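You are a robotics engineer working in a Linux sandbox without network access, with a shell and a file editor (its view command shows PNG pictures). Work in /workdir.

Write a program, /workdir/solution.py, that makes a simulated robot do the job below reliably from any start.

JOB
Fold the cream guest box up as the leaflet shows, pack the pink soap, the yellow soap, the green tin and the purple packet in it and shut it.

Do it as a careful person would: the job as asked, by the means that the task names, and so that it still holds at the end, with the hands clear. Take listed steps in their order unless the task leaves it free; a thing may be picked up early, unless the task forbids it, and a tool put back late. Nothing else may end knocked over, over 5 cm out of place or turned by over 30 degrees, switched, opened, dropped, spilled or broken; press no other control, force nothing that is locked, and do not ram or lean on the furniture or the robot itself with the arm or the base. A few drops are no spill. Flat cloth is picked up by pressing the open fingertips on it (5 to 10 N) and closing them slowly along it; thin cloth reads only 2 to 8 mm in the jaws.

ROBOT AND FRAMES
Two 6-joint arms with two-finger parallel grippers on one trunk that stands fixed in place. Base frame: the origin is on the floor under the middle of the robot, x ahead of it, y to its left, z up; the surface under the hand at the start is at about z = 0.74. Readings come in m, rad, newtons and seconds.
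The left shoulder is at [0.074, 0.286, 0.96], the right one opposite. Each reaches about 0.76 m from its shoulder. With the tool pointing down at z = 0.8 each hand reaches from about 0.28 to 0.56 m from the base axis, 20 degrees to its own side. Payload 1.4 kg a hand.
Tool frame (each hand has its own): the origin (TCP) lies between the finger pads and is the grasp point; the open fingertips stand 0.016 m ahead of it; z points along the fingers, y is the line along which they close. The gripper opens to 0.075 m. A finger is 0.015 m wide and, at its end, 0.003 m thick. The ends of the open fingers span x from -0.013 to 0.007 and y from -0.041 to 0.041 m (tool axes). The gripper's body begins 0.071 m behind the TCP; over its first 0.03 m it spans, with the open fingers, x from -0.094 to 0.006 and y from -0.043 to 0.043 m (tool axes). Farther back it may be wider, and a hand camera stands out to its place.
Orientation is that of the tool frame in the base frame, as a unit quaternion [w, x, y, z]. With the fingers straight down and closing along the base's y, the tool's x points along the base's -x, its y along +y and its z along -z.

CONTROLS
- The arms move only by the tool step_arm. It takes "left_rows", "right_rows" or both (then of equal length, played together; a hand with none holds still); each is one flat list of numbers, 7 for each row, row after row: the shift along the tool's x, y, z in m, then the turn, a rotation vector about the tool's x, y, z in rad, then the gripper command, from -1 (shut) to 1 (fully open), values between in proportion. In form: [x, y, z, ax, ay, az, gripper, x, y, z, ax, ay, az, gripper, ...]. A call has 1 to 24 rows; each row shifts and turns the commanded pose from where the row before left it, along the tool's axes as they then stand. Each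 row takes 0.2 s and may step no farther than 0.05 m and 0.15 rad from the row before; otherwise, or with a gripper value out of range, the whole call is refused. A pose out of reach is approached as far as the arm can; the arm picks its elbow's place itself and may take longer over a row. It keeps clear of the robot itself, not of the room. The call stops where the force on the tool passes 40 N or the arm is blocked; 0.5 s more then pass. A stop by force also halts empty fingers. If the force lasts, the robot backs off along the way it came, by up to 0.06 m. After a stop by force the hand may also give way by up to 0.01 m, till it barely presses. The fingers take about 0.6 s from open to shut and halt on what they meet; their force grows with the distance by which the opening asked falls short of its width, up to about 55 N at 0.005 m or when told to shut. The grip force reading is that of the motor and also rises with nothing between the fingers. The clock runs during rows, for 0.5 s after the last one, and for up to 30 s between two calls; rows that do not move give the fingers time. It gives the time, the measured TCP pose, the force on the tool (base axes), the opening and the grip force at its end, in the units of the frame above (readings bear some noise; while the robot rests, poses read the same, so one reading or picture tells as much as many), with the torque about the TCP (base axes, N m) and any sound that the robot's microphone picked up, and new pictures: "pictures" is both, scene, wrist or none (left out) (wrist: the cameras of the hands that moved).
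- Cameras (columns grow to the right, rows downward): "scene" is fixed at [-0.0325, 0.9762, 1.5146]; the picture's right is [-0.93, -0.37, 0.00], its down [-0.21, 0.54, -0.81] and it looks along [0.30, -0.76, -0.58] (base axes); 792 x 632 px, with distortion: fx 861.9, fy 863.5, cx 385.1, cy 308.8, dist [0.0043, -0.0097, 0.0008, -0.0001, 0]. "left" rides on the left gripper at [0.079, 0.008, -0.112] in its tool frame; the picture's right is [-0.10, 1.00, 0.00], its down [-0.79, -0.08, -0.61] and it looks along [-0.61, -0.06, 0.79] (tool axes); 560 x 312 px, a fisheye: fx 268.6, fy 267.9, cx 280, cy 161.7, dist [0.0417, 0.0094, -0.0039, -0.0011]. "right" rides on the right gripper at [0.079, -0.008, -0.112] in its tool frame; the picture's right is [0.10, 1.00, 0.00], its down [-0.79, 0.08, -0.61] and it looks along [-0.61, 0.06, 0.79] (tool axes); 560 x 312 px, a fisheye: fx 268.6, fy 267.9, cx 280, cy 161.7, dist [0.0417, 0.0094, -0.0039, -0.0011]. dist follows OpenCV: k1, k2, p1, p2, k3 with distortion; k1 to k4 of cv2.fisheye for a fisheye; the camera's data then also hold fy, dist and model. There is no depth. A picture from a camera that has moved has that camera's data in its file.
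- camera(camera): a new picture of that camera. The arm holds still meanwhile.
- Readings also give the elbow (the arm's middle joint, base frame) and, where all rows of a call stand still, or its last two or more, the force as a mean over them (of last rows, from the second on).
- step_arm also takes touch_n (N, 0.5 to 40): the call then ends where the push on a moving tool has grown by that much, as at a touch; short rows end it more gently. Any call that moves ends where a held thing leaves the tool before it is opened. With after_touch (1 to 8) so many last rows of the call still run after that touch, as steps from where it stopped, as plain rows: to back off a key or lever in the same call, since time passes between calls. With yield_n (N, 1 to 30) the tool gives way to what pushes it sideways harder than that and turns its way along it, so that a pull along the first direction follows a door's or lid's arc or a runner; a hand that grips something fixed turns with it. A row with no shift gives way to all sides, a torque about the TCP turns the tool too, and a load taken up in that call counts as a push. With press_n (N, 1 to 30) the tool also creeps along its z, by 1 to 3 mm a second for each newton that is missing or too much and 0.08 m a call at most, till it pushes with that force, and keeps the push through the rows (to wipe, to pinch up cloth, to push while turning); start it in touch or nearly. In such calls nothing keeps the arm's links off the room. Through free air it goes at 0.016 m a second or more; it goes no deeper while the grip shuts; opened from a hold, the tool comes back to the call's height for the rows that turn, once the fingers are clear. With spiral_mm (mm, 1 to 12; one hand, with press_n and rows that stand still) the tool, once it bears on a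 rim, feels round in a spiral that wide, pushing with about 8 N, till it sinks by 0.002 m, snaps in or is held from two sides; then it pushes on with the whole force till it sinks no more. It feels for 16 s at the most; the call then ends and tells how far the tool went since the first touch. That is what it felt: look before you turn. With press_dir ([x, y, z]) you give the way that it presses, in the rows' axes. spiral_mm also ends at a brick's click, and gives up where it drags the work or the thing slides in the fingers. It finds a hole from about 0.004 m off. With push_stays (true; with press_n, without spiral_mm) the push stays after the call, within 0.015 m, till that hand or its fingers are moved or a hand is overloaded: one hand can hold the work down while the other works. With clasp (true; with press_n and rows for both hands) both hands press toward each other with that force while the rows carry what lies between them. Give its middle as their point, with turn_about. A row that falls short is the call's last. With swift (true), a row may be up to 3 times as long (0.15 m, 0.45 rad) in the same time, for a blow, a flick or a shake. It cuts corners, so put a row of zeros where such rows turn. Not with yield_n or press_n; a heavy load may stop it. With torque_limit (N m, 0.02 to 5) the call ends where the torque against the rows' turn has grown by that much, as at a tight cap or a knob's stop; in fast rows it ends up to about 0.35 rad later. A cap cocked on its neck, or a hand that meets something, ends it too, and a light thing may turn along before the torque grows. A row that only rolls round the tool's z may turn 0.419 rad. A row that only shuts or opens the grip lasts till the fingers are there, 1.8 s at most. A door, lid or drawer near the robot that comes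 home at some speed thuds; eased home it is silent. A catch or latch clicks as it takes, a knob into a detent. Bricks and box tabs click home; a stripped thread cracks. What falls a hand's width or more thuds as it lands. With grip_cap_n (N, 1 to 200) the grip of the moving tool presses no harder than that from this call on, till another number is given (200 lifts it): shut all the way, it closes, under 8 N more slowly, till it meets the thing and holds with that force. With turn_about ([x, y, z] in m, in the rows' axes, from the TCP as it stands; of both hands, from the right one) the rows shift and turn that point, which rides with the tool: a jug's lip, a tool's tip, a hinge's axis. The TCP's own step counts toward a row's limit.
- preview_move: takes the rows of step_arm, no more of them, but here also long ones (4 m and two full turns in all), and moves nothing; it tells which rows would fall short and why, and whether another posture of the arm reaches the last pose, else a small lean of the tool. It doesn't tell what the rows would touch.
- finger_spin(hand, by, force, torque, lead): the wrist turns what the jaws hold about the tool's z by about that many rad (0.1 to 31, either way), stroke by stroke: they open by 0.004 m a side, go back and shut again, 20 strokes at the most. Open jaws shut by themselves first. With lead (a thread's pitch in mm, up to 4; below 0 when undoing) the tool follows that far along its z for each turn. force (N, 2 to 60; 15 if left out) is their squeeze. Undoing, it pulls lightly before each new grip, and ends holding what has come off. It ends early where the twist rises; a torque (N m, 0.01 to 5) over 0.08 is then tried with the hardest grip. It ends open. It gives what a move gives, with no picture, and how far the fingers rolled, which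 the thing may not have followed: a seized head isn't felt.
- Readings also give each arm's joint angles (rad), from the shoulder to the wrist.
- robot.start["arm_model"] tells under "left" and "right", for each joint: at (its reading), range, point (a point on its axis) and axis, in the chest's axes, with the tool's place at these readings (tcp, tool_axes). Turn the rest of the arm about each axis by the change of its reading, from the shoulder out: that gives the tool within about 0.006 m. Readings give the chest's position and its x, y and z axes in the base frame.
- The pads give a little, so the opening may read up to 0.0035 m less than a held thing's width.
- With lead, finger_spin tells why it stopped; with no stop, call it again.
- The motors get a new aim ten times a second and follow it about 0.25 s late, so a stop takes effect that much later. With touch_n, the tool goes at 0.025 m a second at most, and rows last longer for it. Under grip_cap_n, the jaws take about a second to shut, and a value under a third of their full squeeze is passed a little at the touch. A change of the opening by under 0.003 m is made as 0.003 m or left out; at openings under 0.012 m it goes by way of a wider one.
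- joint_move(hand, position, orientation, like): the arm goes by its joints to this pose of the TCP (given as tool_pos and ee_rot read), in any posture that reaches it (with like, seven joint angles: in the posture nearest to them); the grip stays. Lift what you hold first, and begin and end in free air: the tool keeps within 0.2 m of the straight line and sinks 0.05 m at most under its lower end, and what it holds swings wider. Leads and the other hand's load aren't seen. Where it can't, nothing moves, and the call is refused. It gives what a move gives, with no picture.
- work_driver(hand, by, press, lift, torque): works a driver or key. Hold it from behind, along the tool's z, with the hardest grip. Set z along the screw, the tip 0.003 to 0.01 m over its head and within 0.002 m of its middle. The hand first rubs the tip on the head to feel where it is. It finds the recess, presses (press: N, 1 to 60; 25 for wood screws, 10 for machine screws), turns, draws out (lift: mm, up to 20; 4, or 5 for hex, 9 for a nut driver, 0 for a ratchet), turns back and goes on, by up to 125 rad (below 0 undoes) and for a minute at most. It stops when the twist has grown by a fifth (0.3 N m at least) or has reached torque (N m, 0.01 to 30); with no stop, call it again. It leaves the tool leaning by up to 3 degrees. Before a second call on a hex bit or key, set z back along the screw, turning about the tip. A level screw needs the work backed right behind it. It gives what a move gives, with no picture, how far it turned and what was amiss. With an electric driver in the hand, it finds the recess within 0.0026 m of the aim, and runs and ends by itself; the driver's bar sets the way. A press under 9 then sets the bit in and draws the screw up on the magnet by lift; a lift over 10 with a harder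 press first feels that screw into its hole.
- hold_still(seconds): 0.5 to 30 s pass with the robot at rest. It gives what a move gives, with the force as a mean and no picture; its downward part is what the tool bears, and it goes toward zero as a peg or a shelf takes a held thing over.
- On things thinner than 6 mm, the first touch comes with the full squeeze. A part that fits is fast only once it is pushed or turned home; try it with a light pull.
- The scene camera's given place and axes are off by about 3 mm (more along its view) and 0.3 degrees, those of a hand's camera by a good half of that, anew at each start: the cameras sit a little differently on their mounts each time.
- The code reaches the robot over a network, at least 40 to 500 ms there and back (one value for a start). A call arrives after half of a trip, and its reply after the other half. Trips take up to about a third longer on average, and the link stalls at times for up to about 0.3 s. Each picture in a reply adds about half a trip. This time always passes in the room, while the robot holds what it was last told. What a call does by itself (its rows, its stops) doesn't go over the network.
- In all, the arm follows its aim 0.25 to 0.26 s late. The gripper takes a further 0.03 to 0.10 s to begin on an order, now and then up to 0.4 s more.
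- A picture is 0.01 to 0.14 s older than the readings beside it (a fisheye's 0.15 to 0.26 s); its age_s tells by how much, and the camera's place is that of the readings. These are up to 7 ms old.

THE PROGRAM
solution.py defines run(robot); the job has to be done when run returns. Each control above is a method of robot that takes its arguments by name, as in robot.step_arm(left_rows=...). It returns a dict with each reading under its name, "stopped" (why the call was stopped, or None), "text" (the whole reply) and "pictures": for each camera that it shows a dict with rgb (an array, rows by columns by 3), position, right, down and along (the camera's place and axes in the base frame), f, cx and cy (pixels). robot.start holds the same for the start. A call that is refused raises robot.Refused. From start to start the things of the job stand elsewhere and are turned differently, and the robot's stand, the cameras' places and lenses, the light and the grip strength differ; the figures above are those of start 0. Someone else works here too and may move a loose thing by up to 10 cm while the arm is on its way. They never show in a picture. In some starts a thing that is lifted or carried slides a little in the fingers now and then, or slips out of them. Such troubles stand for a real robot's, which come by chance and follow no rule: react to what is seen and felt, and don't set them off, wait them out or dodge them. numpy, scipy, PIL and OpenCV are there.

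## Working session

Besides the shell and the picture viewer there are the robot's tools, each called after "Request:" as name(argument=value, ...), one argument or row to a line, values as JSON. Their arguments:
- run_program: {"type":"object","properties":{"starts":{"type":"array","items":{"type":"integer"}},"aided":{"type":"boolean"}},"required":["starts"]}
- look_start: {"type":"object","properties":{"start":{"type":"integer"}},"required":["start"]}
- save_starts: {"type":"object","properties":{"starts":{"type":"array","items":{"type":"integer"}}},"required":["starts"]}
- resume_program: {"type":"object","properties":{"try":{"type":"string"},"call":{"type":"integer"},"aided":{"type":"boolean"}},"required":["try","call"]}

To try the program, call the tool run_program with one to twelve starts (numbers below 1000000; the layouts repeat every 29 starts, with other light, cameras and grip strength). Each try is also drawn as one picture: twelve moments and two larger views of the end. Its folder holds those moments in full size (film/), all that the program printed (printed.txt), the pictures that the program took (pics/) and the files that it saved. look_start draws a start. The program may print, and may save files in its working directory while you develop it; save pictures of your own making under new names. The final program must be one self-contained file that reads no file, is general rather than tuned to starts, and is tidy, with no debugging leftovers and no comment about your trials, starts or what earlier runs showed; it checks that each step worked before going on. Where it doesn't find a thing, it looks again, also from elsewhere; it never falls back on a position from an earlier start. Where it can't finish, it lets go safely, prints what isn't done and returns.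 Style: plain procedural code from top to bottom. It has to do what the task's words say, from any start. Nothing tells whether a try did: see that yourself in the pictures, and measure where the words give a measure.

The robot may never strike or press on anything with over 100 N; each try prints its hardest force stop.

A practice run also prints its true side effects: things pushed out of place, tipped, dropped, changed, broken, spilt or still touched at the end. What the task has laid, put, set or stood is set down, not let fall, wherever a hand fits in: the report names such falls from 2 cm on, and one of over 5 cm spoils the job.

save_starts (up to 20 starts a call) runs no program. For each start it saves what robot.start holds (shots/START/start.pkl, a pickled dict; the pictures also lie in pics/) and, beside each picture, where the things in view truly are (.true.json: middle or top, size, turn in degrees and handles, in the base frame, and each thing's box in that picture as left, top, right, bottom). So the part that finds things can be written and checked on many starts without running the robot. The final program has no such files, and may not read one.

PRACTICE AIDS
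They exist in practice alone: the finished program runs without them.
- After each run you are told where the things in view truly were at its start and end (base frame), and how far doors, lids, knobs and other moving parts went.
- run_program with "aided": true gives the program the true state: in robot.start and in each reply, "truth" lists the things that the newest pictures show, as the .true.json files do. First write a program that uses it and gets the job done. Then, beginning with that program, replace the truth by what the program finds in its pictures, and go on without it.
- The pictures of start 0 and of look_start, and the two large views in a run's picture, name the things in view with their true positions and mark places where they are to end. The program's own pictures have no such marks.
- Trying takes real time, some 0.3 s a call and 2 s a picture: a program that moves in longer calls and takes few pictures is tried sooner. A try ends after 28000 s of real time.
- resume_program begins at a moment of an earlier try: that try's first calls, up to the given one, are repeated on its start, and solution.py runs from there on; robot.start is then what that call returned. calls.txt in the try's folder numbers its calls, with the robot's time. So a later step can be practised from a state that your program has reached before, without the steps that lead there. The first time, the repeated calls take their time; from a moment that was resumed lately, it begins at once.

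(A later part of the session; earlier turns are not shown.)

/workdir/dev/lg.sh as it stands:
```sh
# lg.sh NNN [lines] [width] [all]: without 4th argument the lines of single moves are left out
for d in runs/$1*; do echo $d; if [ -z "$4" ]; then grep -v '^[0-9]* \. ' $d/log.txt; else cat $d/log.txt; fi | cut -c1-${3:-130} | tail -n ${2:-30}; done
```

```bash
cd /workdir; cat src/65_place.py src/90_run.py; for s in 39 46 48; do sh dev/lg.sh 062_start$s 60 150; done
```

```text
# ---------------------------------------------------------------------------------- placing the blank

CELL = 4
CELLS = np.stack(np.meshgrid(np.arange(100, 800, CELL), np.arange(-480, 600, CELL), [0], indexing='ij'), -1)[:, :, 0]
EASIEST_PLACE = np.array([370.0, 145, 0])   # where both arms reach all folds best
RIM_POINTS = SAMPLES.point[RIM][::3]


def survey_table():
    """Map the table's near edge and the outlines of all that lies or stands round the blank."""
    busy, seen = np.zeros((2, *CELLS.shape[:2]), bool)
    for hand, y in (('left', 230), ('right', -110)):
        for x, lean in ((290, 8), (370, -32)):
            travel_over(hand, (x, y, 190), attitude(0, lean, 0), 0)
            view = take_view(hand)
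            index = pixel_index(view, project(view, CELLS))
            hidden = cv2.dilate(view['hidden'].astype(np.uint8), np.ones((11, 11)))[index] > 0
            covered = ~hidden & (np.linalg.norm(CELLS - view['p'], axis=-1) < 620)
            busy |= covered & (cv2.dilate(view['edges'].max(0), np.ones((3, 3)))[index] > 0.72)
            seen |= covered
        step_aside(hand)
    card = cv2.dilate((panel_at(into_box(CELLS, box.pose)) >= 0).astype(np.uint8), np.ones((7, 7))) > 0
    _, labels, stats, _ = cv2.connectedComponentsWithStats((busy & ~card).astype(np.uint8))
    busy = (labels > 0) & (stats[labels, cv2.CC_STAT_AREA] > 25)
    x, y = CELLS[:, 0, 0], CELLS[0, :, 1]
    strip = (y > 0) & (y < 420)
    line = busy[:, strip].sum(1) > 0.6 * (seen & ~card)[:, strip].sum(1) + 3
    room.near_edge = x[line & (x < box.pose[0] - 60)].max(initial=150)
    busy[x < room.near_edge + 14] = False
    room.clearance = CELL * cv2.distanceTransform((~busy).astype(np.uint8), cv2.DIST_L2, 5)
    room.far_side = x[busy[:, (y > 70) & (y < 420)].any(1) & (x > box.pose[0] + 100)].min(initial=800)


def crowding(pose, wanted):
    """By how much the flat blank at this pose is nearer to other things than wanted."""
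    cells = (from_box(RIM_POINTS, pose) - CELLS[0, 0])[:, :2] / CELL
    short = np.maximum(wanted - map_coordinates(room.clearance, cells.T, order=1, mode='nearest'), 0)
    return short.max() + 5 * short.mean()


def poses_between(start, goal, count):
    """Poses on the way from start to goal; the blank's middle goes straight."""
    for s in np.linspace(0, 1, count):
        yaw = start[2] + s * wrapped(goal[2] - start[2])
        origin = (1 - s) * from_box(MIDDLE, start) + s * from_box(MIDDLE, goal) - rot_z(yaw) @ MIDDLE
        yield np.r_[origin[:2], yaw]


def choose_work_place():
    def cost(pose):
        overhang = max(0, room.near_edge + 88 - pose[0])
        return np.linalg.norm(pose - EASIEST_PLACE) + 5 * (overhang + crowding(pose, 28))

    room.work_place = min((EASIEST_PLACE + [x, y, 0] for x in range(-40, 46, 5) for y in range(0, 51, 5)), key=cost)


def choose_first_side():
    """The side to raise first, and where the flat blank has to lie for that; it can only be shifted."""
    options = []
    for x in np.r_[box.pose[0], 330:541:15]:
        for y in np.r_[box.pose[1], 90:331:20]:
            pose = np.array([x, y, box.pose[2]])
            way = [*poses_between(box.pose, pose, 5), *poses_between(pose, room.work_place, 13)]
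            shift = np.linalg.norm(pose - box.pose)
            cost = (3 * max(crowding(step, 14) for step in way[1:]) + crowding(pose, 28) + 6 * (shift > 0)
                    + 0.02 * shift + 0.03 * np.linalg.norm((pose - room.work_place)[:2]))
            for flap in (side_flap(sign, heading) for sign in SIDE for heading in (-90, 90)):
                overhang = room.near_edge + 10 - from_box(beside(flap, flap.length), pose)[0]
                options.append((cost + max(0, overhang) + 2 * (flap.heading > 0), pose, flap))
    best = np.inf, None, None
    for cost, pose, flap in sorted(options, key=lambda option: option[0]):
        if cost >= best[0]:
            break
        arms['left'].finger = -flap.outer_finger
        if can_hold('left', beside(flap, 15, 80), leaning(flap, 0), pose):
            cost += 4 * (38 + free_lean(flap, beside(flap, -4.5), -38, pose))
            arms['left'].finger = flap.outer_finger
            cost += 26 - free_lean(flap, beside(flap, flap.length + 14, 25), 26, pose)
            best = min(best, (cost, pose, flap), key=lambda option: option[0])
    if best[1] is None:
        raise RuntimeError('neither side of the blank is within reach')
    return best[1:]


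def drag(hand, goal):
    """Shift the box under the fingertips that pin it, which hold on the card better than the table does."""
    p, start = aimed_tip(hand)[0], measured_tip(hand)
    shift = np.r_[(goal - box.pose)[:2], 0] @ rot_z(box.pose[2])
    move(hand, to(push=2.5 * unit(shift) - [0, 0, 8]), to(p + shift), WAIT, speed=12)
    catch_up(hand, 5)
    box.pose = np.r_[from_box(measured_tip(hand) - start, box.pose)[:2], box.pose[2]]
    move(hand, to(p, push=(0, 0, -6)))
    unpin(hand)


def drag_blank(goal):
    spot = from_box(MIDDLE, box.pose)
    away = np.r_[(spot - arms['left'].chain['points'][0])[:2], 0]
    distance = np.linalg.norm(away)
    spot -= np.clip(distance - 480, 0, 60) * unit(away)
    bearing = np.degrees(np.arctan2(away[1], away[0])) - box.pose[2]
    lean = np.clip((distance - 380) / 5, 0, 22)
    pin('left', into_box(spot, box.pose) + [0, 0, CARD], attitude(bearing, lean, bearing + 180), 8)
    drag('left', goal)


def slide_by_side(sign, goal):
    """Carry the box toward a pose by one of its raised sides, as far as the wrist turns."""
    def reachable(heading):
        flap = side_flap(sign, heading)
        p, R = beside(flap, 0, 40), leaning(flap, 0)
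        q = best_posture('left', p, R, 0, box.pose)[0]
        for count, pose in enumerate(way):
            q, margin = posture('left', p, R, 0, q, pose)
            if margin < 0.1:
                return count
        return len(way)

    def carried(pose, lift):
        return to(into_box(from_box(p, pose), box.pose) + [0, 0, lift], rot_z(pose[2] - box.pose[2]) @ R)

    arms['left'].finger = 0
    way = list(poses_between(box.pose, goal, 5 + int(abs(wrapped(goal[2] - box.pose[2])) / 10)))
    flap = side_flap(sign, max((-90, 90), key=reachable))
    way = way[:reachable(flap.heading)]
    if not way:
        raise InterruptedError('out of reach')
    grip_upright(flap)
    p, R = aimed_tip('left')
    move('left', *[carried(pose, 7) for pose in way], WAIT, speed=20, turn=5)
    catch_up('left', 3)
    box.pose = way[-1]
    move('left', to(aimed_tip('left')[0] - [0, 0, 5]), WAIT, to(gap=56), WAIT, WAIT, WAIT, to(beside(flap, 6, 62)))


def bring_to_work_place(near_enough):
    """Once a side stands, put the box (back) where both arms reach it."""
    for _ in range(4):
        error = box.pose - room.work_place
        if np.linalg.norm([error[0], error[1], 2.5 * wrapped(error[2])]) < near_enough:
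            return
        step_aside('right')
        raised = [sign for sign in SIDE if box.folds[SIDE[sign] + ' side'] > 20]
        sign = min(raised, key=lambda sign: from_box(side_flap(sign).hinge, box.pose)[0])
        carefully('left', slide_by_side, sign, room.work_place)
        rise('left', 80)
        look('left', {SIDE[sign] + ' side': (22, 110)})
        near_enough += 4
    raise RuntimeError('the box could not be brought within reach of both arms')


def watch_box():
    """Put the right hand where it is out of the left one's way and its camera looks along the sides."""
    travel_over('right', room.work_place + [-20, -240, 110], attitude(85, 45, -95), 0)


def place_blank():
    """Find the blank, calibrate on it and shift it to where a side can be raised; return that side."""
    find_blank()
    calibrate(4)
    survey_table()
    choose_work_place()
    goal, flap = choose_first_side()
    for _ in range(3):
        if np.linalg.norm((goal - box.pose)[:2]) < 16:
            break
        carefully('left', drag_blank, goal)
        rise('left', 130)
        look('left', {})
        goal, flap = choose_first_side()
    calibrate(10)
    return flap


# ---------------------------------------------------------------------------------- the job

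def clear_hands():
    for hand in HANDS:
        try:
            if arms[hand].push.any() or aimed_tip(hand)[0][2] < 50:
                let_go(hand)
            rise(hand, 170)
            step_aside(hand)
        except (InterruptedError, job.robot.Refused) as reason:
            print(f'the {hand} hand could not be taken aside: {reason}')


def run(robot):
    set_up(robot)
    to_do = ['folding the box', 'packing it', 'shutting it']
    try:
        fold_sides_and_ears(place_blank())
        fold_front()
        fold_lid()
        to_do.pop(0)
        pack_things()
        to_do.pop(0)
        shut_lid()
        print('the box is folded, packed and shut')
    except (RuntimeError, InterruptedError, robot.Refused) as reason:
        print(f'not done: {", ".join(to_do)} ({reason})')
    clear_hands()
runs/062_start39
41 LOOK1 477,153,-173 e5.3,-10.5,-0.1 414/432 
41 CAL l n3 res0.25 r n4 res0.23 -1.3,-0.2,0.6 1.4,-0.7,-0.1
63 SURVEY 248 684
63 PLAN 477,153,-173 -> 435,230,-173 right side -90 work 370,145,0
90 LOOK2 439,224,-172 e-0.0,1.8,-0.5 469/480 
90 PLAN 439,224,-172 -> 439,224,-172 right side 90 work 370,145,0
171 LOOK3 439,224,-173 e0.3,2.1,-0.4 461/467 
171 CAL l n7 res0.22 r n10 res0.29 -1.8,-0.0,-0.0 1.8,-1.1,-0.4
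171 MARK fold_sides_and_ears call 91
178 LOOK4 440,225,-172 e0.3,0.3,-0.1 437/444  RS=-0(0)
200 LOOK5 440,224,-172 e0.5,0.0,-0.1 527/541  RS=18(19)
220 LOOK6 454,228,-172 e0.2,0.2,0.5 444/529  RS=48(49)
250 LOOK7 361,145,-1 e0.4,-2.0,0.1 480/578  RS=51(49)
269 LOOK8 361,144,-0 e1.2,-1.7,-0.1 455/555  RS=50(49)
309 LOOK9 360,145,-0 e1.4,-1.0,0.6 454/535  RS=83(85)
344 LOOK10 359,145,0 e0.9,-1.1,0.4 479/586  RS=86(87) rfe=0(-10) rbe=0(-10)
367 LOOK11 360,147,0 e0.3,-3.4,0.3 481/603  LS=1(1)
389 LOOK12 359,146,0 e1.0,-1.8,0.5 552/699  LS=20(20)
409 LOOK13 368,148,1 e0.3,-3.0,-0.1 516/702  LS=55(55)
423 LOOK14 368,149,1 e-0.1,-4.5,-0.2 471/627  LS=55(55) rfe=0(-10)
462 LOOK15 370,150,-0 e0.7,-3.7,-0.1 485/675  LS=87(84) rfe=0(-10)
470 LOOK16 372,150,-0 e-0.4,-2.8,-0.2 479/715  lfe=-2(-1) rfe=0(-10) lbe=-3(-1)
502 LOOK17 372,150,-0 e-0.0,-3.0,-0.1 583/794  rfe=0(-10) lbe=92(87)
534 LOOK18 371,149,-1 e1.0,-1.7,0.1 538/824  lfe=83(88) rfe=0(-10)
559 LOOK19 368,145,0 e0.2,-1.1,0.3 580/748  lfe=78(88) rfe=-9(-10) rbe=-8(-10)
592 LOOK20 368,145,-0 e2.0,-1.6,-0.4 585/740  lfe=77(88) rfe=83(84)
624 LOOK21 368,145,0 e-0.1,-1.4,0.3 588/776  lfe=78(88) rbe=85(84)
639 MARK fold_front call 280
647 LOOK22 367,146,0 e1.3,-2.2,0.2 576/746  lfe=81(88) WT=0(0)
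671 LOOK23 367,146,0 e1.4,-1.6,0.2 591/761  lfe=82(88) WT=10(12)
684 LOOK24 367,146,-0 e0.8,-1.8,0.5 525/675  FW=-0(0) IW=4(1)
709 LOOK25 367,146,-0 e0.8,-1.1,0.7 494/747  FW=48(35) IW=-21(2)
742 LOOK26 367,146,-0 e1.6,-0.9,0.7 485/674  FW=45(52) IW=69(63)
768    !! ['stopped in row 1 (left hand): the force on the tool passed its limit at 72 N (the readings are from after the stop); the commanded pose is
769 PRINT not done: folding the box, packing it, shutting it (stopped in row 1 (left hand): the force on the tool passed its limit at 72 N (the readin
782 END cpu 70 
runs/062_start46
37 LOOK1 323,205,-15 e5.2,2.8,-0.4 433/467 
37 CAL l n4 res0.34 r n4 res0.36 -0.1,-0.7,-0.2 -1.1,0.8,-0.5
55 SURVEY 150 468
55 PLAN 323,205,-15 -> 323,205,-15 right side -90 work 330,195,0
124 LOOK2 324,204,-15 e-0.4,0.6,-0.0 445/460 
124 CAL l n9 res0.48 r n10 res0.43 -0.4,-0.0,-2.2 -0.8,1.4,-2.1
124 MARK fold_sides_and_ears call 80
128 LOOK3 322,203,-15 e1.8,1.1,-0.1 455/470  RS=-1(0)
145 LOOK4 316,206,-15 e2.0,1.4,0.6 534/560  RS=10(12)
164 LOOK5 313,208,-15 e2.3,0.8,0.9 530/557  RS=13(16)
179 LOOK6 304,208,-16 e1.5,0.9,0.6 479/558  RS=56(53)
196 LOOK7 324,197,-1 e2.1,-0.0,0.7 502/579  RS=52(53)
203    !! ["right hand OOR: row 7 (row 7: the arm would meet the robot's body; short by 0.012 m and 0.035 rad)"]
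206 LOOK8 324,198,-1 e1.4,0.2,0.8 462/584  RS=52(53)
240 LOOK9 319,199,0 e1.2,-0.9,0.0 491/603  RS=85(85)
258 LOOK10 319,199,0 e1.8,-1.1,-0.0 476/600  LS=-0(0)
258    !! ["left hand OOR: row 4 (row 4: the arm would meet the robot's body; short by 0.006 m and 0.017 rad)"]
262    !! ["left hand OOR: row 2 (row 2: the arm would meet the robot's body; short by 0.005 m and 0.0 rad)"]
263    !! ["left hand OOR: row 4 (row 4: the arm would meet the robot's body; short by 0.006 m and 0.035 rad)"]
275 LOOK11 320,198,0 e0.9,-0.4,-0.0 485/602  LS=-0(0)
275    !! ["left hand OOR: row 4 (row 4: the arm would meet the robot's body; short by 0.006 m and 0.017 rad)"]
280    !! ["left hand OOR: row 4 (row 4: the arm would meet the robot's body; short by 0.006 m and 0.017 rad)"]
292 LOOK12 322,199,1 e1.4,-1.4,0.8 481/602  LS=-0(0)
292    !! ["left hand OOR: row 4 (row 4: the arm would meet the robot's body; short by 0.004 m and 0.0 rad)"]
297    !! ["left hand OOR: row 4 (row 4: the arm would meet the robot's body; short by 0.005 m and 0.017 rad)"]
309 LOOK13 326,199,1 e1.0,-0.5,0.7 491/615  LS=0(0)
315    !! ["left hand OOR: row 11 (row 11: the arm would meet the robot's body; short by 0.007 m and 0.035 rad)"]
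328 LOOK14 364,197,5 e1.5,-1.4,-0.0 216/697 479/593  LS=1(1)
352 LOOK15 364,196,6 e1.4,-1.3,0.8 558/700  LS=17(18)
368 LOOK16 371,197,6 e0.8,-1.6,0.4 521/701  LS=56(54)
388 LOOK17 336,195,0 e1.9,-1.4,0.3 493/626  LS=56(54)
399 LOOK18 337,195,0 e1.0,-1.5,0.2 469/622  LS=53(53)
433 LOOK19 341,198,-2 e1.1,-1.5,0.2 470/649  LS=85(81)
439 LOOK20 342,198,-1 e0.5,-1.5,-0.3 523/739  lfe=-1(-1) lbe=-1(-1)
468 LOOK21 342,197,-1 e0.5,-1.2,-0.5 448/749 484/785  lbe=0(86)
483 PRINT twist_ear was stopped: the left back ear is not between the fingers
487 LOOK22 342,198,-2 e0.8,-1.7,0.2 434/619  lbe=-2(86)
495 PRINT twist_ear was stopped: the left back ear is not between the fingers
499 LOOK23 341,197,-2 e1.7,-1.4,0.1 438/629  lbe=91(86)
531 LOOK24 341,197,-2 e2.6,-1.1,0.4 588/827  lfe=84(87)
545    !! ["right hand OOR: row 10 (row 10: the arm would meet the robot's body; short by 0.01 m and 0.035 rad)"]
550 LOOK25 341,197,-2 e2.8,-0.9,0.4 563/712  rfe=1(1) rbe=-0(-1)
579 LOOK26 340,196,-2 e2.3,-0.3,0.2 551/728  rfe=86(87)
609 LOOK27 342,197,-2 e0.6,-1.1,0.4 573/788  rbe=85(87)
620 MARK fold_front call 346
628 LOOK28 341,197,-2 e2.1,-0.5,0.1 605/770  WT=-1(0)
647 LOOK29 341,197,-2 e1.4,-0.3,0.2 601/777  WT=8(11)
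657 LOOK30 343,197,-2 e-0.4,-0.0,0.6 502/646  FW=-3(0) IW=10(1)
677 LOOK31 343,198,-2 e-0.8,-0.9,0.5 394/746 459/746  FW=40(34) IW=-6(7)
706 LOOK32 343,198,-2 e-0.9,-0.7,0.5 526/721  FW=31(35) WT=53(36) IW=-11(7)
723    !! ['stopped in row 3 (right hand): the held thing left the tool; the commanded pose is now the measured one']
725    !! ['stopped in row 3 (right hand): the held thing left the tool; the commanded pose is now the measured one']
737 LOOK33 342,190,-2 e-0.2,0.6,0.0 352/559  LS=83(88) rfe=82(90) FW=94(89) WT=53(78) IW=4(100)
742    !! ['heard: click, click']
751 LOOK34 340,180,-2 e0.6,0.9,1.1 435/624  FW=88(89) IW=67(98)
772 LOOK35 346,174,-2 e1.3,1.1,1.0 412/645  FW=99(89) WT=53(88) IW=-6(91)
793 LOOK36 358,169,-2 e1.1,1.6,0.9 450/706  FW=96(89) WT=54(90) IW=44(89)
818 PRINT not done: folding the box, packing it, shutting it (the tabs of the front wall did not lock)
830 END cpu 112 
runs/062_start48
34 LOOK1 501,181,-4 e4.6,-2.9,0.2 517/552 
34 CAL l n3 res0.27 r n4 res0.32 0.8,-0.9,-0.6 -0.7,1.3,-0.4
52 SURVEY 288 632
52 PLAN 501,181,-4 -> 435,210,-4 left side -90 work 375,195,0
72 LOOK2 443,207,-3 e-0.5,0.3,0.2 487/493 
72 PLAN 443,207,-3 -> 443,207,-3 left side -90 work 375,195,0
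137 LOOK3 443,207,-3 e-0.8,0.6,0.2 469/478 
137 CAL l n8 res0.38 r n9 res0.25 1.4,0.9,-3.6 -0.0,1.3,-1.4
137 MARK fold_sides_and_ears call 90
141 LOOK4 443,206,-3 e0.2,0.6,0.0 447/454  LS=2(0)
159 LOOK5 442,206,-4 e1.1,0.3,0.3 489/506  LS=13(12)
176 LOOK6 453,203,-4 e0.9,0.9,-0.5 455/536  LS=51(52)
193 LOOK7 380,195,1 e1.5,0.7,-0.0 467/522  LS=52(52)
204 LOOK8 381,195,1 e0.8,0.5,-0.0 427/479  LS=52(52)
239 LOOK9 382,196,-0 e0.8,0.7,-0.4 409/480  LS=87(84)
256 LOOK10 381,196,-0 e1.0,0.8,-0.4 528/655  RS=1(1)
275 LOOK11 379,196,-0 e0.7,0.6,-0.1 612/741  RS=19(18)
291 LOOK12 374,196,-1 e0.2,0.4,-0.2 591/749  RS=55(55)
303 LOOK13 374,196,-1 e0.2,0.7,-0.3 576/725  RS=55(55)
339 LOOK14 363,199,2 e0.4,0.5,0.1 522/680  RS=62(62)
374 LOOK15 362,198,3 e0.0,1.1,-0.7 565/731  RS=85(85)
380 LOOK16 363,199,3 e-0.5,0.8,-0.8 500/629  rfe=-1(-0) rbe=-0(-1)
413 LOOK17 373,207,-3 e-0.6,1.4,-0.9 505/668  rfe=79(79)
448 LOOK18 370,202,1 e1.7,0.0,-0.4 516/668  rbe=75(78)
480 LOOK19 369,202,3 e1.6,0.8,0.0 511/679  rbe=81(83)
500 LOOK20 370,201,3 e0.2,1.7,-0.2 572/724  lfe=-2(-1) lbe=-3(-1)
529 LOOK21 370,201,3 e-0.3,0.6,-0.2 643/815  lbe=87(87)
559 LOOK22 371,201,3 e-0.8,1.5,-0.0 658/846  lfe=87(87)
571 MARK fold_front call 295
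577 LOOK23 370,201,3 e0.2,1.6,-0.0 581/753  WT=1(0)
596 LOOK24 371,200,3 e-0.4,1.3,0.0 580/759  WT=11(11)
607 LOOK25 370,201,2 e0.2,0.1,0.3 514/648  FW=-2(0) IW=4(1)
628 LOOK26 370,201,2 e0.2,0.8,0.4 470/734  FW=45(34) IW=-13(4)
642    !! ['stopped in row 1 (right hand): the force on the tool passed its limit at 43 N (the readings are from after the stop); the commanded pose i
643 PRINT lock_front was stopped: stopped in row 1 (right hand): the force on the tool passed its limit at 43 N (the readings are from after the stop)
648 LOOK27 369,207,2 e1.1,-0.2,0.2 467/672  FW=45(47) WT=36(49) IW=50(34)
677 LOOK28 369,218,2 e1.4,-1.1,-0.4 434/667  FW=46(50) WT=52(11) IW=33(79)
705 LOOK29 368,234,1 e0.9,-0.8,0.3 407/591  FW=48(50) WT=52(11) IW=33(79)
727    !! ['right hand OOR: row 4 (row 4: the arm would meet the other arm; short by 0.006 m and 0.0 rad)']
729 PRINT lock_front was stopped: out of reach
733 LOOK30 356,240,-1 e0.8,-1.3,-0.1 370/557  FW=46(50) WT=49(11) IW=38(79)
748    !! ['stopped in row 3 (right hand): the held thing left the tool; the commanded pose is now the measured one']
750    !! ['right hand OOR: row 6 (row 6: the arm would meet the other arm; short by 0.005 m and 0.017 rad)']
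752 PRINT lock_front was stopped: out of reach
758 LOOK31 344,242,-2 e-1.5,0.6,-0.5 407/585  FW=46(50) WT=47(3) IW=4(53)
781    !! ['right hand OOR: row 5 (row 5: the arm would meet the other arm; short by 0.011 m and 0.017 rad)']
783 PRINT lock_front was stopped: out of reach
783    !! ['right hand OOR: row 1 (row 1: the arm would meet the other arm; short by 0.02 m and 0.14 rad)']
784 PRINT not done: folding the box, packing it, shutting it (the tabs of the front wall did not lock)
788    !! ['left hand OOR: row 2 (row 2: the arm would meet the other arm; short by 0.021 m and 0.0 rad)']
790    !! ['left hand OOR: row 1 (row 1: the arm would meet the other arm; short by 0.025 m and 0.07 rad)']
791 PRINT the right hand could not be taken aside: out of reach
791 END cpu 80 
```

```bash
cd /workdir; for s in 39:671:790 46:647:756 48:596:650; do IFS=: read a b c <<< "$s"; echo == $a; awk -v b=$b -v c=$c '$1>=b && $1<=c' runs/062_start$a/log.txt | cut -c1-150; done; echo == 29; grep -n "MARK" runs/062_start29/log.txt
```

```text
== 39
671 LOOK23 367,146,0 e1.4,-1.6,0.2 591/761  lfe=82(88) WT=10(12)
678 . pin l:-20.5,14.7,13.0 F-0,0,0 g0.0/40  
681 . pin l:-20.4,15.5,2.4 F-1,-0,23 g0.0/39  
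684 LOOK24 367,146,-0 e0.8,-1.8,0.5 525/675  FW=-0(0) IW=4(1)
692 . scoop r:-0.4,-156.1,10.8 F-1,-1,1 g26.2/0  
694 . scoop r:-0.2,-143.6,2.1 F-2,-1,0 g26.2/0  
696 . scoop r:-0.5,-131.4,24.9 F-0,-2,1 g3.5/9  FW=8 WT=25 IW=11
699 . raise_fro r:-0.6,-121.1,34.7 F-1,-3,2 g3.5/8  FW=9 WT=45 IW=14
701 . raise_fro r:-0.3,-105.3,38.7 F-2,-3,1 g3.2/6  WT=75
703 . raise_fro r:-1.0,-79.3,69.5 F-0,-4,-2 g1.9/50  rfe=87 FW=72 WT=23 IW=-5
705 . raise_fro r:1.2,-97.2,60.9 F2,3,-1 g1.9/51  rfe=84 FW=45 WT=42 IW=2
707 . raise_fro r:1.6,-100.3,86.4 F-1,-2,-1 g19.8/0  FW=35 WT=37
709 LOOK25 367,146,-0 e0.8,-1.1,0.7 494/747  FW=48(35) IW=-21(2)
716 . lock_fron r:-9.7,-119.2,58.8 F-0,-1,0 g39.7/0  
720 . lock_fron r:-10.6,-39.1,43.7 F-0,-1,6 g42.9/1  LS=88 lfe=96 rfe=93 FW=73 WT=92 IW=11
721 . lock_fron r:-10.7,-38.0,40.0 F-2,-1,11 g43.2/2  LS=90 RS=90 WT=95 IW=14
722 . lock_fron r:-10.6,-37.9,39.1 F-3,-3,12 g42.9/2  IW=16
724 . lock_fron r:-10.2,-36.7,33.5 F-4,-5,15 g42.9/1  LS=92 lfe=100 rfe=97 FW=78 WT=84 IW=33
725 . lock_fron r:-9.3,-36.6,32.8 F-2,-0,14 g40.3/1  rfe=89
726 . lock_fron r:-8.6,-37.0,29.1 F-3,-4,16 g40.0/0  RS=88 FW=82 WT=71 IW=52
728 . lock_fron r:-10.4,-41.9,2.5 F0,2,9 g37.4/2  LS=90 lfe=89 FW=86 WT=80 IW=69
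730 . lock_fron r:-10.3,-44.2,2.4 F1,-0,6 g25.3/21  LS=88 FW=88 WT=83
732 . lock_fron r:-10.6,-51.5,3.1 F-0,2,8 g18.6/9  WT=81 IW=84
733 . lock_fron r:-10.2,-53.6,3.0 F0,1,8 g15.7/16  WT=75 IW=95
735 . lock_fron r:-10.4,-56.9,3.0 F0,0,8 g12.5/15  WT=70 IW=104
736 . lock_fron r:-10.5,-59.7,2.7 F-1,-2,12 g9.6/19  FW=90 IW=109
739 . lock_fron r:-9.5,-62.8,4.2 F-1,-1,0 g33.6/0  
741 . lock_fron r:-9.3,-62.7,83.9 F1,-1,-1 g33.6/0  
742 LOOK26 367,146,-0 e1.6,-0.9,0.7 485/674  FW=45(52) IW=69(63)
751 . lock_fron r:-10.0,-64.0,56.9 F2,3,-2 g40.0/0  LS=84 lfe=88 rfe=84 FW=40 WT=51 IW=63
754 . lock_fron r:-16.1,-51.7,23.5 F1,1,1 g43.2/0  FW=37 WT=54 IW=69
756 . lock_fron r:-15.1,-53.2,15.4 F-2,-0,3 g37.4/29  LS=93 RS=92 lfe=120 rfe=115 FW=60 WT=29 IW=96
757 . lock_fron r:-15.4,-52.4,15.5 F-1,1,4 g37.1/50  RS=90 rfe=93 WT=27 IW=97
759 . lock_fron r:-15.0,-52.6,15.6 F2,1,2 g37.1/50  
760 . lock_fron r:-15.1,-52.7,15.6 F0,2,3 g37.1/49  
762 . lock_fron r:-15.2,-52.5,15.6 F-1,1,4 g37.1/49  
764 . lock_fron r:-15.2,-52.5,15.5 F1,0,4 g37.1/49  rfe=91
766 . lock_fron r:-16.3,-70.3,15.3 F-0,1,0 g37.4/22  lfe=111 rfe=87 WT=30 IW=95
768 . lock_fron r:-15.7,-64.3,43.0 F0,2,-14 g37.4/23  LS=84 RS=88 lfe=88 WT=20 IW=93 BW=9
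768    !! ['stopped in row 1 (left hand): the force on the tool passed its limit at 72 N (the readings are from after the stop); the commanded pose is
769 PRINT not done: folding the box, packing it, shutting it (stopped in row 1 (left hand): the force on the tool passed its limit at 72 N (the readin
773 . let_go l:-4.6,21.4,90.5 F0,-0,-1 g14.1/0 box3,2,1 rfe=85 FW=52 WT=38 IW=63 BW=0
782 END cpu 70 
== 46
647 LOOK29 341,197,-2 e1.4,-0.3,0.2 601/777  WT=8(11)
652 . pin l:-22.7,14.1,12.9 F-0,0,2 g0.0/38  
654 . pin l:-22.7,16.2,0.3 F-3,-1,20 g0.0/38  
657 LOOK30 343,197,-2 e-0.4,-0.0,0.6 502/646  FW=-3(0) IW=10(1)
663 . scoop r:1.1,-153.5,11.1 F-0,-2,1 g26.6/0  
665 . scoop r:0.0,-143.4,0.8 F-2,-1,-0 g26.6/1  
667 . scoop r:0.3,-129.2,23.8 F-1,-2,2 g2.2/43  FW=3 WT=30 IW=17
669 . raise_fro r:0.4,-117.6,33.4 F-1,-4,3 g2.1/42  FW=7 WT=48 IW=19
670 . raise_fro r:0.7,-102.3,37.5 F-3,-4,1 g2.1/42  FW=9 WT=72
673 . raise_fro r:-0.8,-79.2,68.8 F-1,-6,-2 g2.1/42  FW=71 WT=20 IW=-0
674 . raise_fro r:2.0,-98.3,58.1 F2,3,-1 g1.9/42  FW=42 WT=40 IW=8
676 . raise_fro r:2.7,-100.3,85.4 F-1,-2,-2 g19.9/0  FW=34 WT=36
677 LOOK31 343,198,-2 e-0.8,-0.9,0.5 394/746 459/746  FW=40(34) IW=-6(7)
690 . lock_fron r:-10.4,-123.5,55.8 F0,-2,1 g40.0/0  
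693 . lock_fron r:-17.0,-68.5,16.8 F-2,-5,7 g43.0/0  FW=25 IW=7
694 . lock_fron r:-22.4,-77.6,12.6 F0,0,1 g22.1/0  
695 . lock_fron r:-23.0,-81.3,11.1 F-0,-2,1 g17.1/0  FW=28
697 . lock_fron r:-22.8,-80.0,12.8 F0,-0,1 g13.7/2  FW=36
698 . lock_fron r:-23.6,-81.2,16.2 F-1,0,-0 g10.3/2  FW=43 WT=27 IW=4
700 . lock_fron r:-23.6,-80.9,17.8 F-1,-2,4 g8.3/9  FW=47
703 . lock_fron r:-19.8,-73.3,21.3 F-2,-4,1 g33.9/1  FW=59 WT=31
705 . lock_fron r:-10.8,-63.6,84.5 F-2,-5,-1 g33.8/0  FW=35 WT=36 IW=7
706 LOOK32 343,198,-2 e-0.9,-0.7,0.5 526/721  FW=31(35) WT=53(36) IW=-11(7)
712 . lock_fron r:-10.2,-123.1,54.7 F-1,-1,2 g40.0/0  
715 . lock_fron r:-9.2,-38.9,42.4 F1,1,5 g43.3/2  LS=85 lfe=99 FW=84 WT=79 IW=18
716 . lock_fron r:-9.4,-39.1,32.6 F-1,-0,6 g43.3/1  LS=92 RS=90 lfe=98 rfe=89 FW=85 WT=93 IW=20
718 . lock_fron r:-7.8,-40.2,32.1 F-1,0,8 g40.6/2  
718 . lock_fron r:-8.1,-39.8,30.9 F-2,-2,10 g40.5/1  IW=23
719 . lock_fron r:-7.7,-40.4,29.5 F-1,-0,11 g40.5/1  lfe=95 IW=26
720 . lock_fron r:-8.6,-41.6,25.7 F-2,-2,11 g37.6/0  lfe=92 WT=89 IW=38
721 . lock_fron r:-9.1,-45.8,1.9 F-1,2,7 g35.1/1  LS=90 lfe=89 FW=88 WT=97 IW=59
723 . lock_fron r:-9.1,-47.2,2.1 F0,2,6 g23.2/16  WT=93 IW=65
723    !! ['stopped in row 3 (right hand): the held thing left the tool; the commanded pose is now the measured one']
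725 . lock_fron r:-9.7,-58.0,2.8 F2,5,8 g16.3/6 box-1,-4,1 LS=88 RS=88 WT=74 IW=97
725    !! ['stopped in row 3 (right hand): the held thing left the tool; the commanded pose is now the measured one']
728 . lock_fron r:-11.4,-64.5,2.1 F-1,-0,9 g14.1/1 box-2,-6,1 WT=76 IW=103
730 . lock_fron r:-11.4,-68.0,2.4 F-1,-0,7 g10.3/6 box-2,-8,1 FW=90 WT=79
732 . lock_fron r:-11.4,-68.3,2.4 F0,0,10 g9.5/24 box-2,-8,1 
734 . lock_fron r:-11.7,-70.7,2.6 F0,1,0 g34.2/0 box-2,-7,1 IW=100
735 . lock_fron r:-8.9,-70.0,81.0 F-0,0,-1 g34.2/0 box-2,-7,1 
737 LOOK33 342,190,-2 e-0.2,0.6,0.0 352/559  LS=83(88) rfe=82(90) FW=94(89) WT=53(78) IW=4(100)
742 . lock_fron r:-12.9,-41.3,62.6 F1,3,-1 g40.0/0  
742    !! ['heard: click, click']
745 . lock_fron r:-21.4,-58.0,18.5 F0,-2,5 g43.0/0 box-1,-9,1 WT=81 IW=98
748 . lock_fron r:-12.9,-68.8,8.0 F-1,-2,1 g34.0/0 box-1,-9,1 
750 . lock_fron r:-12.4,-67.4,80.5 F-2,-3,-1 g34.0/0 box-1,-9,1 
751 LOOK34 340,180,-2 e0.6,0.9,1.1 435/624  FW=88(89) IW=67(98)
== 48
596 LOOK24 371,200,3 e-0.4,1.3,0.0 580/759  WT=11(11)
602 . pin l:-22.3,14.7,12.9 F0,-0,1 g0.0/36  
604 . pin l:-21.4,17.0,3.4 F0,-1,25 g0.0/36  
607 LOOK25 370,201,2 e0.2,0.1,0.3 514/648  FW=-2(0) IW=4(1)
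613 . scoop r:1.0,-156.0,9.9 F-1,-2,1 g27.1/0  
615 . scoop r:1.5,-144.2,2.3 F-1,-2,1 g27.1/0  
617 . scoop r:1.5,-129.9,26.8 F-1,-2,1 g2.6/19  FW=7 WT=28 IW=13
619 . raise_fro r:1.7,-118.3,35.7 F-1,-3,1 g2.3/19  FW=10 WT=48 IW=15
620 . raise_fro r:2.2,-103.7,37.7 F-3,-5,0 g2.3/19  WT=74
623 . raise_fro r:1.1,-78.0,69.1 F-0,-7,1 g2.6/20  RS=81 rfe=85 FW=71 WT=23 IW=-2
624 . raise_fro r:2.4,-97.1,59.5 F5,4,-0 g2.3/19  rfe=79 FW=44 WT=42 IW=4
626 . raise_fro r:2.0,-101.7,84.9 F-0,-1,-2 g20.5/0  FW=34 WT=37
628 LOOK26 370,201,2 e0.2,0.8,0.4 470/734  FW=45(34) IW=-13(4)
633 . lock_fron r:-10.1,-121.2,58.6 F-1,-1,2 g39.9/0  
636 . lock_fron r:-10.5,-35.0,44.9 F-2,-2,5 g43.2/2  RS=84 lfe=92 rfe=102 FW=80 WT=81 IW=16
638 . lock_fron r:-10.5,-35.6,36.2 F-2,-2,7 g43.2/2  LS=90 RS=91 lfe=91 rfe=98 WT=92 IW=18
639 . lock_fron r:-10.2,-35.8,34.4 F0,2,9 g43.2/1  WT=90 IW=22
640 . lock_fron r:-9.1,-37.4,29.9 F-1,1,8 g40.6/2  WT=84 IW=37
641 . lock_fron r:-8.9,-38.0,27.9 F-3,-3,11 g38.0/2  FW=82 WT=81 IW=42
642 . lock_fron r:-8.9,-38.2,25.8 F-1,-1,11 g38.0/1  LS=88 lfe=89 rfe=96 WT=77 IW=50
642    !! ['stopped in row 1 (right hand): the force on the tool passed its limit at 43 N (the readings are from after the stop); the commanded pose i
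643 PRINT lock_front was stopped: stopped in row 1 (right hand): the force on the tool passed its limit at 43 N (the readings are from after the stop)
646 . let_go r:-27.3,-65.2,48.1 F2,0,0 g49.8/0 box0,6,0 LS=84 RS=85 lfe=87 rfe=82 FW=47 WT=49 IW=34
648 LOOK27 369,207,2 e1.1,-0.2,0.2 467/672  FW=45(47) WT=36(49) IW=50(34)
== 29
17:168 MARK fold_sides_and_ears call 110
107:516 MARK fold_front call 290
158:626 MARK fold_lid call 370
237:907 MARK pack_things call 526
```

```bash
cd /workdir; awk '$1>=540 && $1<=630' runs/062_start29/log.txt | cut -c1-150; echo; awk '$1>=200' runs/062_start31/log.txt | cut -c1-140 | head -90
```

```text
540 LOOK23 369,142,-3 e-0.3,0.6,-0.5 680/907  WT=9(10)
545 . pin l:-22.2,14.3,11.1 F-1,0,0 g0.0/38  
547 . pin l:-22.0,16.0,4.5 F-1,1,26 g0.0/37  
550 LOOK24 369,143,-3 e0.0,-0.5,-0.4 585/796  FW=-2(0) IW=4(1)
556 . scoop r:0.0,-156.0,10.2 F-2,-4,1 g27.3/0  
558 . scoop r:0.8,-144.6,1.4 F-1,-3,2 g27.3/0  
560 . scoop r:0.9,-131.8,24.7 F-0,-2,0 g3.5/10  FW=7 WT=25 IW=11
562 . raise_fro r:-0.3,-121.3,35.3 F-1,-3,2 g3.2/9  WT=46 IW=15
563 . raise_fro r:-0.4,-105.2,38.6 F-2,-4,1 g3.0/6  WT=78 IW=13
566 . raise_fro r:-2.2,-75.1,71.0 F3,-2,-0 g3.8/11  RS=84 rfe=87 FW=74 WT=27 IW=-3
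567 . raise_fro r:1.1,-99.8,61.2 F2,5,-1 g2.7/30  rfe=82 FW=43 WT=44 IW=2
569 . raise_fro r:-0.8,-99.9,88.0 F-2,-3,-1 g20.0/0  FW=35 WT=39
570 LOOK25 368,142,-3 e0.9,0.6,-0.4 580/857  FW=35(35) WT=33(39) IW=10(2)
575 . lock_fron r:-10.0,-120.9,58.2 F-0,0,2 g39.7/0  
578 . lock_fron r:-8.2,-37.6,43.9 F0,-0,4 g43.2/1  LS=86 RS=86 lfe=100 rfe=101 FW=85 WT=83 IW=12
579 . lock_fron r:-8.4,-37.3,35.7 F-2,-1,9 g43.2/2  LS=92 RS=90 rfe=89 FW=87 WT=95
580 . lock_fron r:-8.3,-38.6,34.9 F-2,-1,10 g42.9/1  lfe=98 IW=15
582 . lock_fron r:-7.2,-38.7,34.1 F-1,0,10 g40.2/1  IW=18
582 . lock_fron r:-7.9,-39.2,30.9 F1,1,12 g40.2/1  lfe=95 WT=92 IW=30
583 . lock_fron r:-9.1,-46.7,5.0 F-0,1,6 g40.2/2  lfe=90 FW=88 WT=96 IW=61
585 . lock_fron r:-8.6,-47.0,4.7 F1,2,7 g23.2/11  
586 . lock_fron r:-8.7,-48.1,4.5 F-0,-1,7 g21.9/30  WT=92 IW=68
587 . lock_fron r:-8.8,-53.7,4.9 F0,1,8 g16.2/23  LS=89 WT=77 IW=91
588 . lock_fron r:-9.0,-58.1,5.2 F0,2,6 g11.3/10  WT=70 IW=106
590 . lock_fron r:-8.9,-59.8,4.9 F0,2,9 g10.0/22  FW=90 IW=109
592 . lock_fron r:-9.0,-61.9,5.4 F-1,-1,-1 g34.3/0  WT=75 IW=104
594 . lock_fron r:-8.4,-62.8,85.9 F-1,0,-0 g34.3/0  
595 LOOK26 366,141,-3 e2.4,1.4,-0.1 467/765  LS=82(88) RS=84(89) rfe=82(90) FW=97(89) WT=53(76) IW=42(102)
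595    !! ['heard: click, click']
600 . lock_fron r:-8.7,-15.1,55.7 F1,2,0 g39.4/0 box2,1,-0 WT=84 IW=95
603 . lock_fron r:-5.7,-19.4,65.7 F-2,-0,10 g44.3/0 box2,1,-0 
604 . lock_fron r:-4.4,-20.7,57.4 F-1,1,12 g37.8/0 box2,1,-0 WT=86 IW=93
605 . lock_fron r:-3.9,-13.5,56.1 F-3,-3,15 g42.1/0 box2,1,-0 
606 . lock_fron r:-1.9,-10.9,53.8 F-2,0,17 g42.1/0 box2,1,-0 
607 . lock_fron r:-1.4,-9.0,50.8 F-3,-0,17 g41.8/0 box2,1,-0 WT=88 IW=91
608 . lock_fron r:-0.0,-2.8,50.4 F-3,-1,17 g44.0/0 box2,1,-0 
609 . lock_fron r:1.2,0.1,48.7 F-4,-1,18 g44.0/0 box2,1,-0 WT=90 IW=89
610 . lock_fron r:2.3,3.5,45.8 F-1,1,20 g43.7/0 box2,1,-0 
613 . lock_fron r:-5.1,-41.1,36.3 F-1,2,-0 g33.2/0 box2,1,-0 
614 . lock_fron r:-11.6,-61.3,84.5 F0,-0,0 g33.5/0 box2,1,-0 
616 LOOK27 369,141,-3 e-0.3,1.2,-0.2 471/741  LS=82(89) FW=99(89) WT=82(90) IW=102(89)
620 . unpin l:-22.5,8.6,7.2 F1,0,6 g13.5/0  
624 . unpin l:-22.2,14.9,17.0 F0,0,0 g15.9/0  
626 MARK fold_lid call 370
629 LOOK28 367,142,-3 e1.8,-0.1,-0.4 578/818  FW=102(89) WT=81(90) IW=100(89)

210 LOOK4 429,264,-10 e0.1,-2.7,0.0 255/260 
210 CAL l n7 res0.26 r n9 res0.33 -2.2,-0.6,-1.1 0.3,0.9,-0.2
210 MARK fold_sides_and_ears call 104
218 LOOK5 428,264,-10 e0.5,-0.1,0.1 233/237  LS=0(0)
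223 . pinch_up l:-78.1,-1.1,9.9 F-1,0,1 g54.0/0  
227 . pinch_up l:-85.9,-1.0,2.2 F-1,0,26 g44.0/1  
228 . pinch_up l:-84.9,-0.8,2.0 F-2,0,27 g43.6/21  
231 . pinch_up l:-81.5,-1.6,6.1 F-3,-1,27 g40.9/8  LS=42
232 . pinch_up l:-82.3,-1.7,5.2 F0,-1,26 g41.7/11  LS=20
235 . pinch_up l:-81.5,-0.4,30.4 F0,0,-0 g51.7/0  
238 LOOK6 429,264,-10 e-0.2,-0.4,1.1 292/303  LS=15(18)
245 . scoop l:-133.1,0.3,9.6 F-1,-0,0 g27.6/0  
247 . scoop l:-119.3,-0.5,2.4 F-4,-1,6 g27.7/0  
249 . scoop l:-95.2,-1.3,31.4 F0,-0,-1 g3.2/14 box12,-2,1 LS=48
252 . turn_up l:-72.8,-1.2,31.3 F-1,-1,1 g3.2/14 box12,-2,1 LS=102
254 . turn_up l:-112.2,0.3,59.4 F-1,0,-0 g35.7/0 box12,-1,1 LS=52
257 LOOK7 441,262,-10 e-0.3,-0.8,0.9 256/304  LS=50(52)
265 . scoop l:-119.4,-0.7,24.7 F1,0,0 g25.9/0  
267 . scoop l:-107.1,-0.9,16.5 F2,-0,-0 g25.9/1  
270 . scoop l:-90.1,1.2,26.5 F-1,0,1 g2.0/53 box5,-2,1 LS=74
271 . grip_upri l:-85.3,0.7,27.9 F-3,-0,1 g2.0/53 box4,-2,-0 LS=89
274 . slide_by_ l:-127.6,-141.5,33.8 F-1,1,0 g2.0/53 box-38,-127,11 
277 . slide_by_ l:-91.3,-2.9,65.2 F0,1,-1 g55.9/0 box11,-2,2 LS=52
278 LOOK8 384,142,1 e2.3,0.6,1.0 280/345  LS=50(52)
286 . pin r:67.1,-136.3,11.5 F-2,-1,2 g0.0/38 box2,1,1 
289 . pin r:67.1,-138.3,-0.6 F3,1,13 g0.0/38 box2,1,1 
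290 LOOK9 385,139,0 e1.0,3.4,1.2 218/283  LS=48(52)
296 . scoop l:-120.9,0.7,25.0 F-2,0,1 g26.3/0 box1,3,1 
298 . scoop l:-108.5,-0.7,16.6 F-1,-0,1 g26.3/0 box1,3,1 
301 . scoop l:-95.8,-0.1,24.2 F0,0,-1 g2.4/24 box-0,3,1 LS=72 FW=-2
302 . grip_upri l:-90.3,0.7,25.8 F-3,1,-1 g2.4/24 box1,3,0 LS=90
305 . overbend l:-79.9,2.0,21.5 F-3,2,2 g2.4/24 box3,4,0 LS=116 FW=0
308 . overbend l:-83.7,3.6,2.9 F-4,1,7 g25.2/1 box7,6,-2 LS=77
326 . overbend l:-97.0,-2.2,63.1 F2,-2,-1 g25.0/0 box11,7,-3 LS=62
329 LOOK10 396,146,-4 e0.5,0.7,1.2 239/311  LS=84(62)
335 . unpin r:64.2,-132.8,6.4 F-0,-1,5 g14.1/0  
339 . unpin r:63.2,-136.3,14.8 F1,1,-1 g15.9/0  
349 LOOK11 390,146,-4 e6.0,1.5,1.5 277/453  RS=6(1)
354 . pinch_up l:76.7,-1.0,11.7 F-5,2,2 g53.9/0 box6,1,2 
358 . pinch_up l:81.2,-2.0,7.2 F0,1,28 g44.5/1 box4,2,1 
360 . pinch_up l:80.6,-1.8,6.2 F3,-1,27 g44.1/21 box4,2,1 
363 . pinch_up l:79.4,1.1,3.5 F2,-1,24 g40.9/4 box4,2,1 RS=43
364 . pinch_up l:80.5,0.4,5.5 F-0,0,26 g42.3/12 box4,2,1 RS=20
367 . pinch_up l:80.1,0.6,29.0 F-1,0,-2 g52.2/0 box4,2,1 RS=18
370 LOOK12 392,146,-3 e2.1,2.3,0.2 410/487  RS=16(18)
376 . scoop l:131.3,-1.0,10.3 F-5,3,2 g33.2/0 box2,2,0 RS=15
378 . scoop l:128.7,-0.0,7.4 F3,0,1 g33.2/0 box1,2,0 RS=12
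380 . scoop l:88.0,0.5,31.2 F2,-0,-1 g0.0/39 box-7,-0,1 RS=13
380 PRINT turn_up was stopped: the right side is not between the fingers
383 . let_go l:89.2,-0.8,80.6 F-0,0,-0 g14.0/0 box-7,-0,1 
385 LOOK13 383,145,-3 e2.0,0.6,0.9 402/492  RS=12(13)
391 . pinch_up l:76.1,-0.5,11.1 F-1,1,1 g54.0/0 box2,1,1 
395 . pinch_up l:78.3,-0.8,6.2 F1,-0,28 g43.9/0  
396 . pinch_up l:78.7,-1.1,6.0 F1,-1,27 g42.7/14 box2,1,1 RS=15
399 . pinch_up l:76.3,1.6,3.5 F2,-1,27 g39.4/0 box2,1,1 RS=57
400 . pinch_up l:77.5,0.9,5.1 F-1,0,26 g41.7/10 box2,1,1 RS=34
403 . pinch_up l:81.6,-0.6,27.6 F-0,0,-2 g51.7/0 box2,1,1 RS=26
406 LOOK14 383,145,-3 e2.0,1.2,0.9 404/479  RS=25(26)
412 . scoop l:130.1,-0.1,10.5 F2,-1,-0 g42.7/0 box2,1,1 
414 . scoop l:120.6,0.3,2.6 F2,-1,-0 g42.6/0  
417 . scoop l:88.9,1.6,25.6 F2,-0,-0 g5.1/8 box-5,3,-0 RS=76
419 . turn_up l:78.8,1.1,27.3 F-1,-1,3 g5.2/8 box-6,3,-0 RS=99
422 . turn_up l:113.4,0.9,55.6 F-0,-0,-1 g35.6/0 box-6,2,-0 RS=50
424 LOOK15 375,146,-4 e2.7,1.2,0.9 349/481  RS=48(50)
434 . pin r:-31.6,-139.8,10.3 F-1,-0,1 g0.0/41 box3,1,1 
436 . pin r:-30.8,-136.7,2.4 F-0,1,14 g0.0/41 box3,2,1 
438 LOOK16 376,147,-4 e1.5,0.4,0.8 344/438  RS=49(50)
444 . scoop l:120.0,0.4,24.1 F1,-0,0 g28.9/0  
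446 . scoop l:111.4,0.9,14.4 F2,-1,-1 g28.9/0  
449 . scoop l:89.4,0.3,22.5 F1,-1,-2 g2.7/12 box2,0,1 RS=86
450 . grip_upri l:89.0,0.1,23.6 F6,-2,-1 g2.7/12 box2,0,1 RS=89
453 . overbend l:79.8,0.3,21.3 F3,-1,2 g2.7/12 box2,0,1 RS=115
456 . overbend l:80.7,-1.5,4.7 F8,1,10 g22.6/2 box-4,1,3 RS=77
474 . overbend l:96.3,1.2,60.1 F0,0,-1 g22.3/0 box-10,2,5 RS=61
476 LOOK17 364,150,0 e2.2,0.1,0.6 313/426  RS=59(61)
482 . scoop l:114.0,-0.0,28.6 F-0,0,0 g26.1/0 box2,0,1 
484 . scoop l:104.2,0.7,18.7 F3,-0,-1 g26.1/0 box2,0,1 
487 . scoop l:90.7,-2.9,27.1 F1,-1,1 g2.4/20 box2,0,1 RS=84
488 . grip_upri l:88.4,-3.2,27.3 F2,-1,2 g2.4/20 box2,0,1 RS=89
490 . overbend l:77.3,-2.9,26.2 F2,-1,4 g2.4/20 box2,0,1 RS=115
494 . overbend l:68.5,-3.5,19.9 F5,-2,15 g25.1/0 box2,0,1 RS=139 rfe=-5 rbe=-5
511 . overbend l:97.6,-0.1,60.3 F0,-1,-1 g25.0/0 box2,0,1 RS=87 rfe=-8 rbe=-9
514 LOOK18 365,150,-0 e1.5,0.2,0.7 385/483  RS=87(87) rfe=0(-8) rbe=0(-9)
521 LOOK19 365,150,0 e1.7,0.6,0.3 331/435  rfe=-8(-8) rbe=-2(-9)
532 . twist_ear l:80.7,-100.6,16.9 F1,-0,1 g2.1/53  RS=90 rfe=8
537 . twist_ear l:71.0,-49.4,18.8 F2,-4,-3 g2.5/53 box21,-1,-8 rfe=130 FW=-5 IW=2
538 . catch_up l:71.4,-47.7,20.0 F2,-9,-1 g2.5/53 box22,-2,-9 RS=93 FW=-9 BW=3
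539 . catch_up l:68.6,-38.7,22.3 F2,-11,-0 g2.7/54 box18,5,-8 FW=-11 IW=1 BW=4
541 . catch_up l:66.9,-32.1,22.4 F1,-9,-1 g2.7/53 box15,11,-7 WT=-2
556 . twist_ear l:49.7,-65.5,80.9 F-3,2,-1 g18.1/0 box31,32,-24 RS=86 rfe=64 FW=1 BW=-0
```

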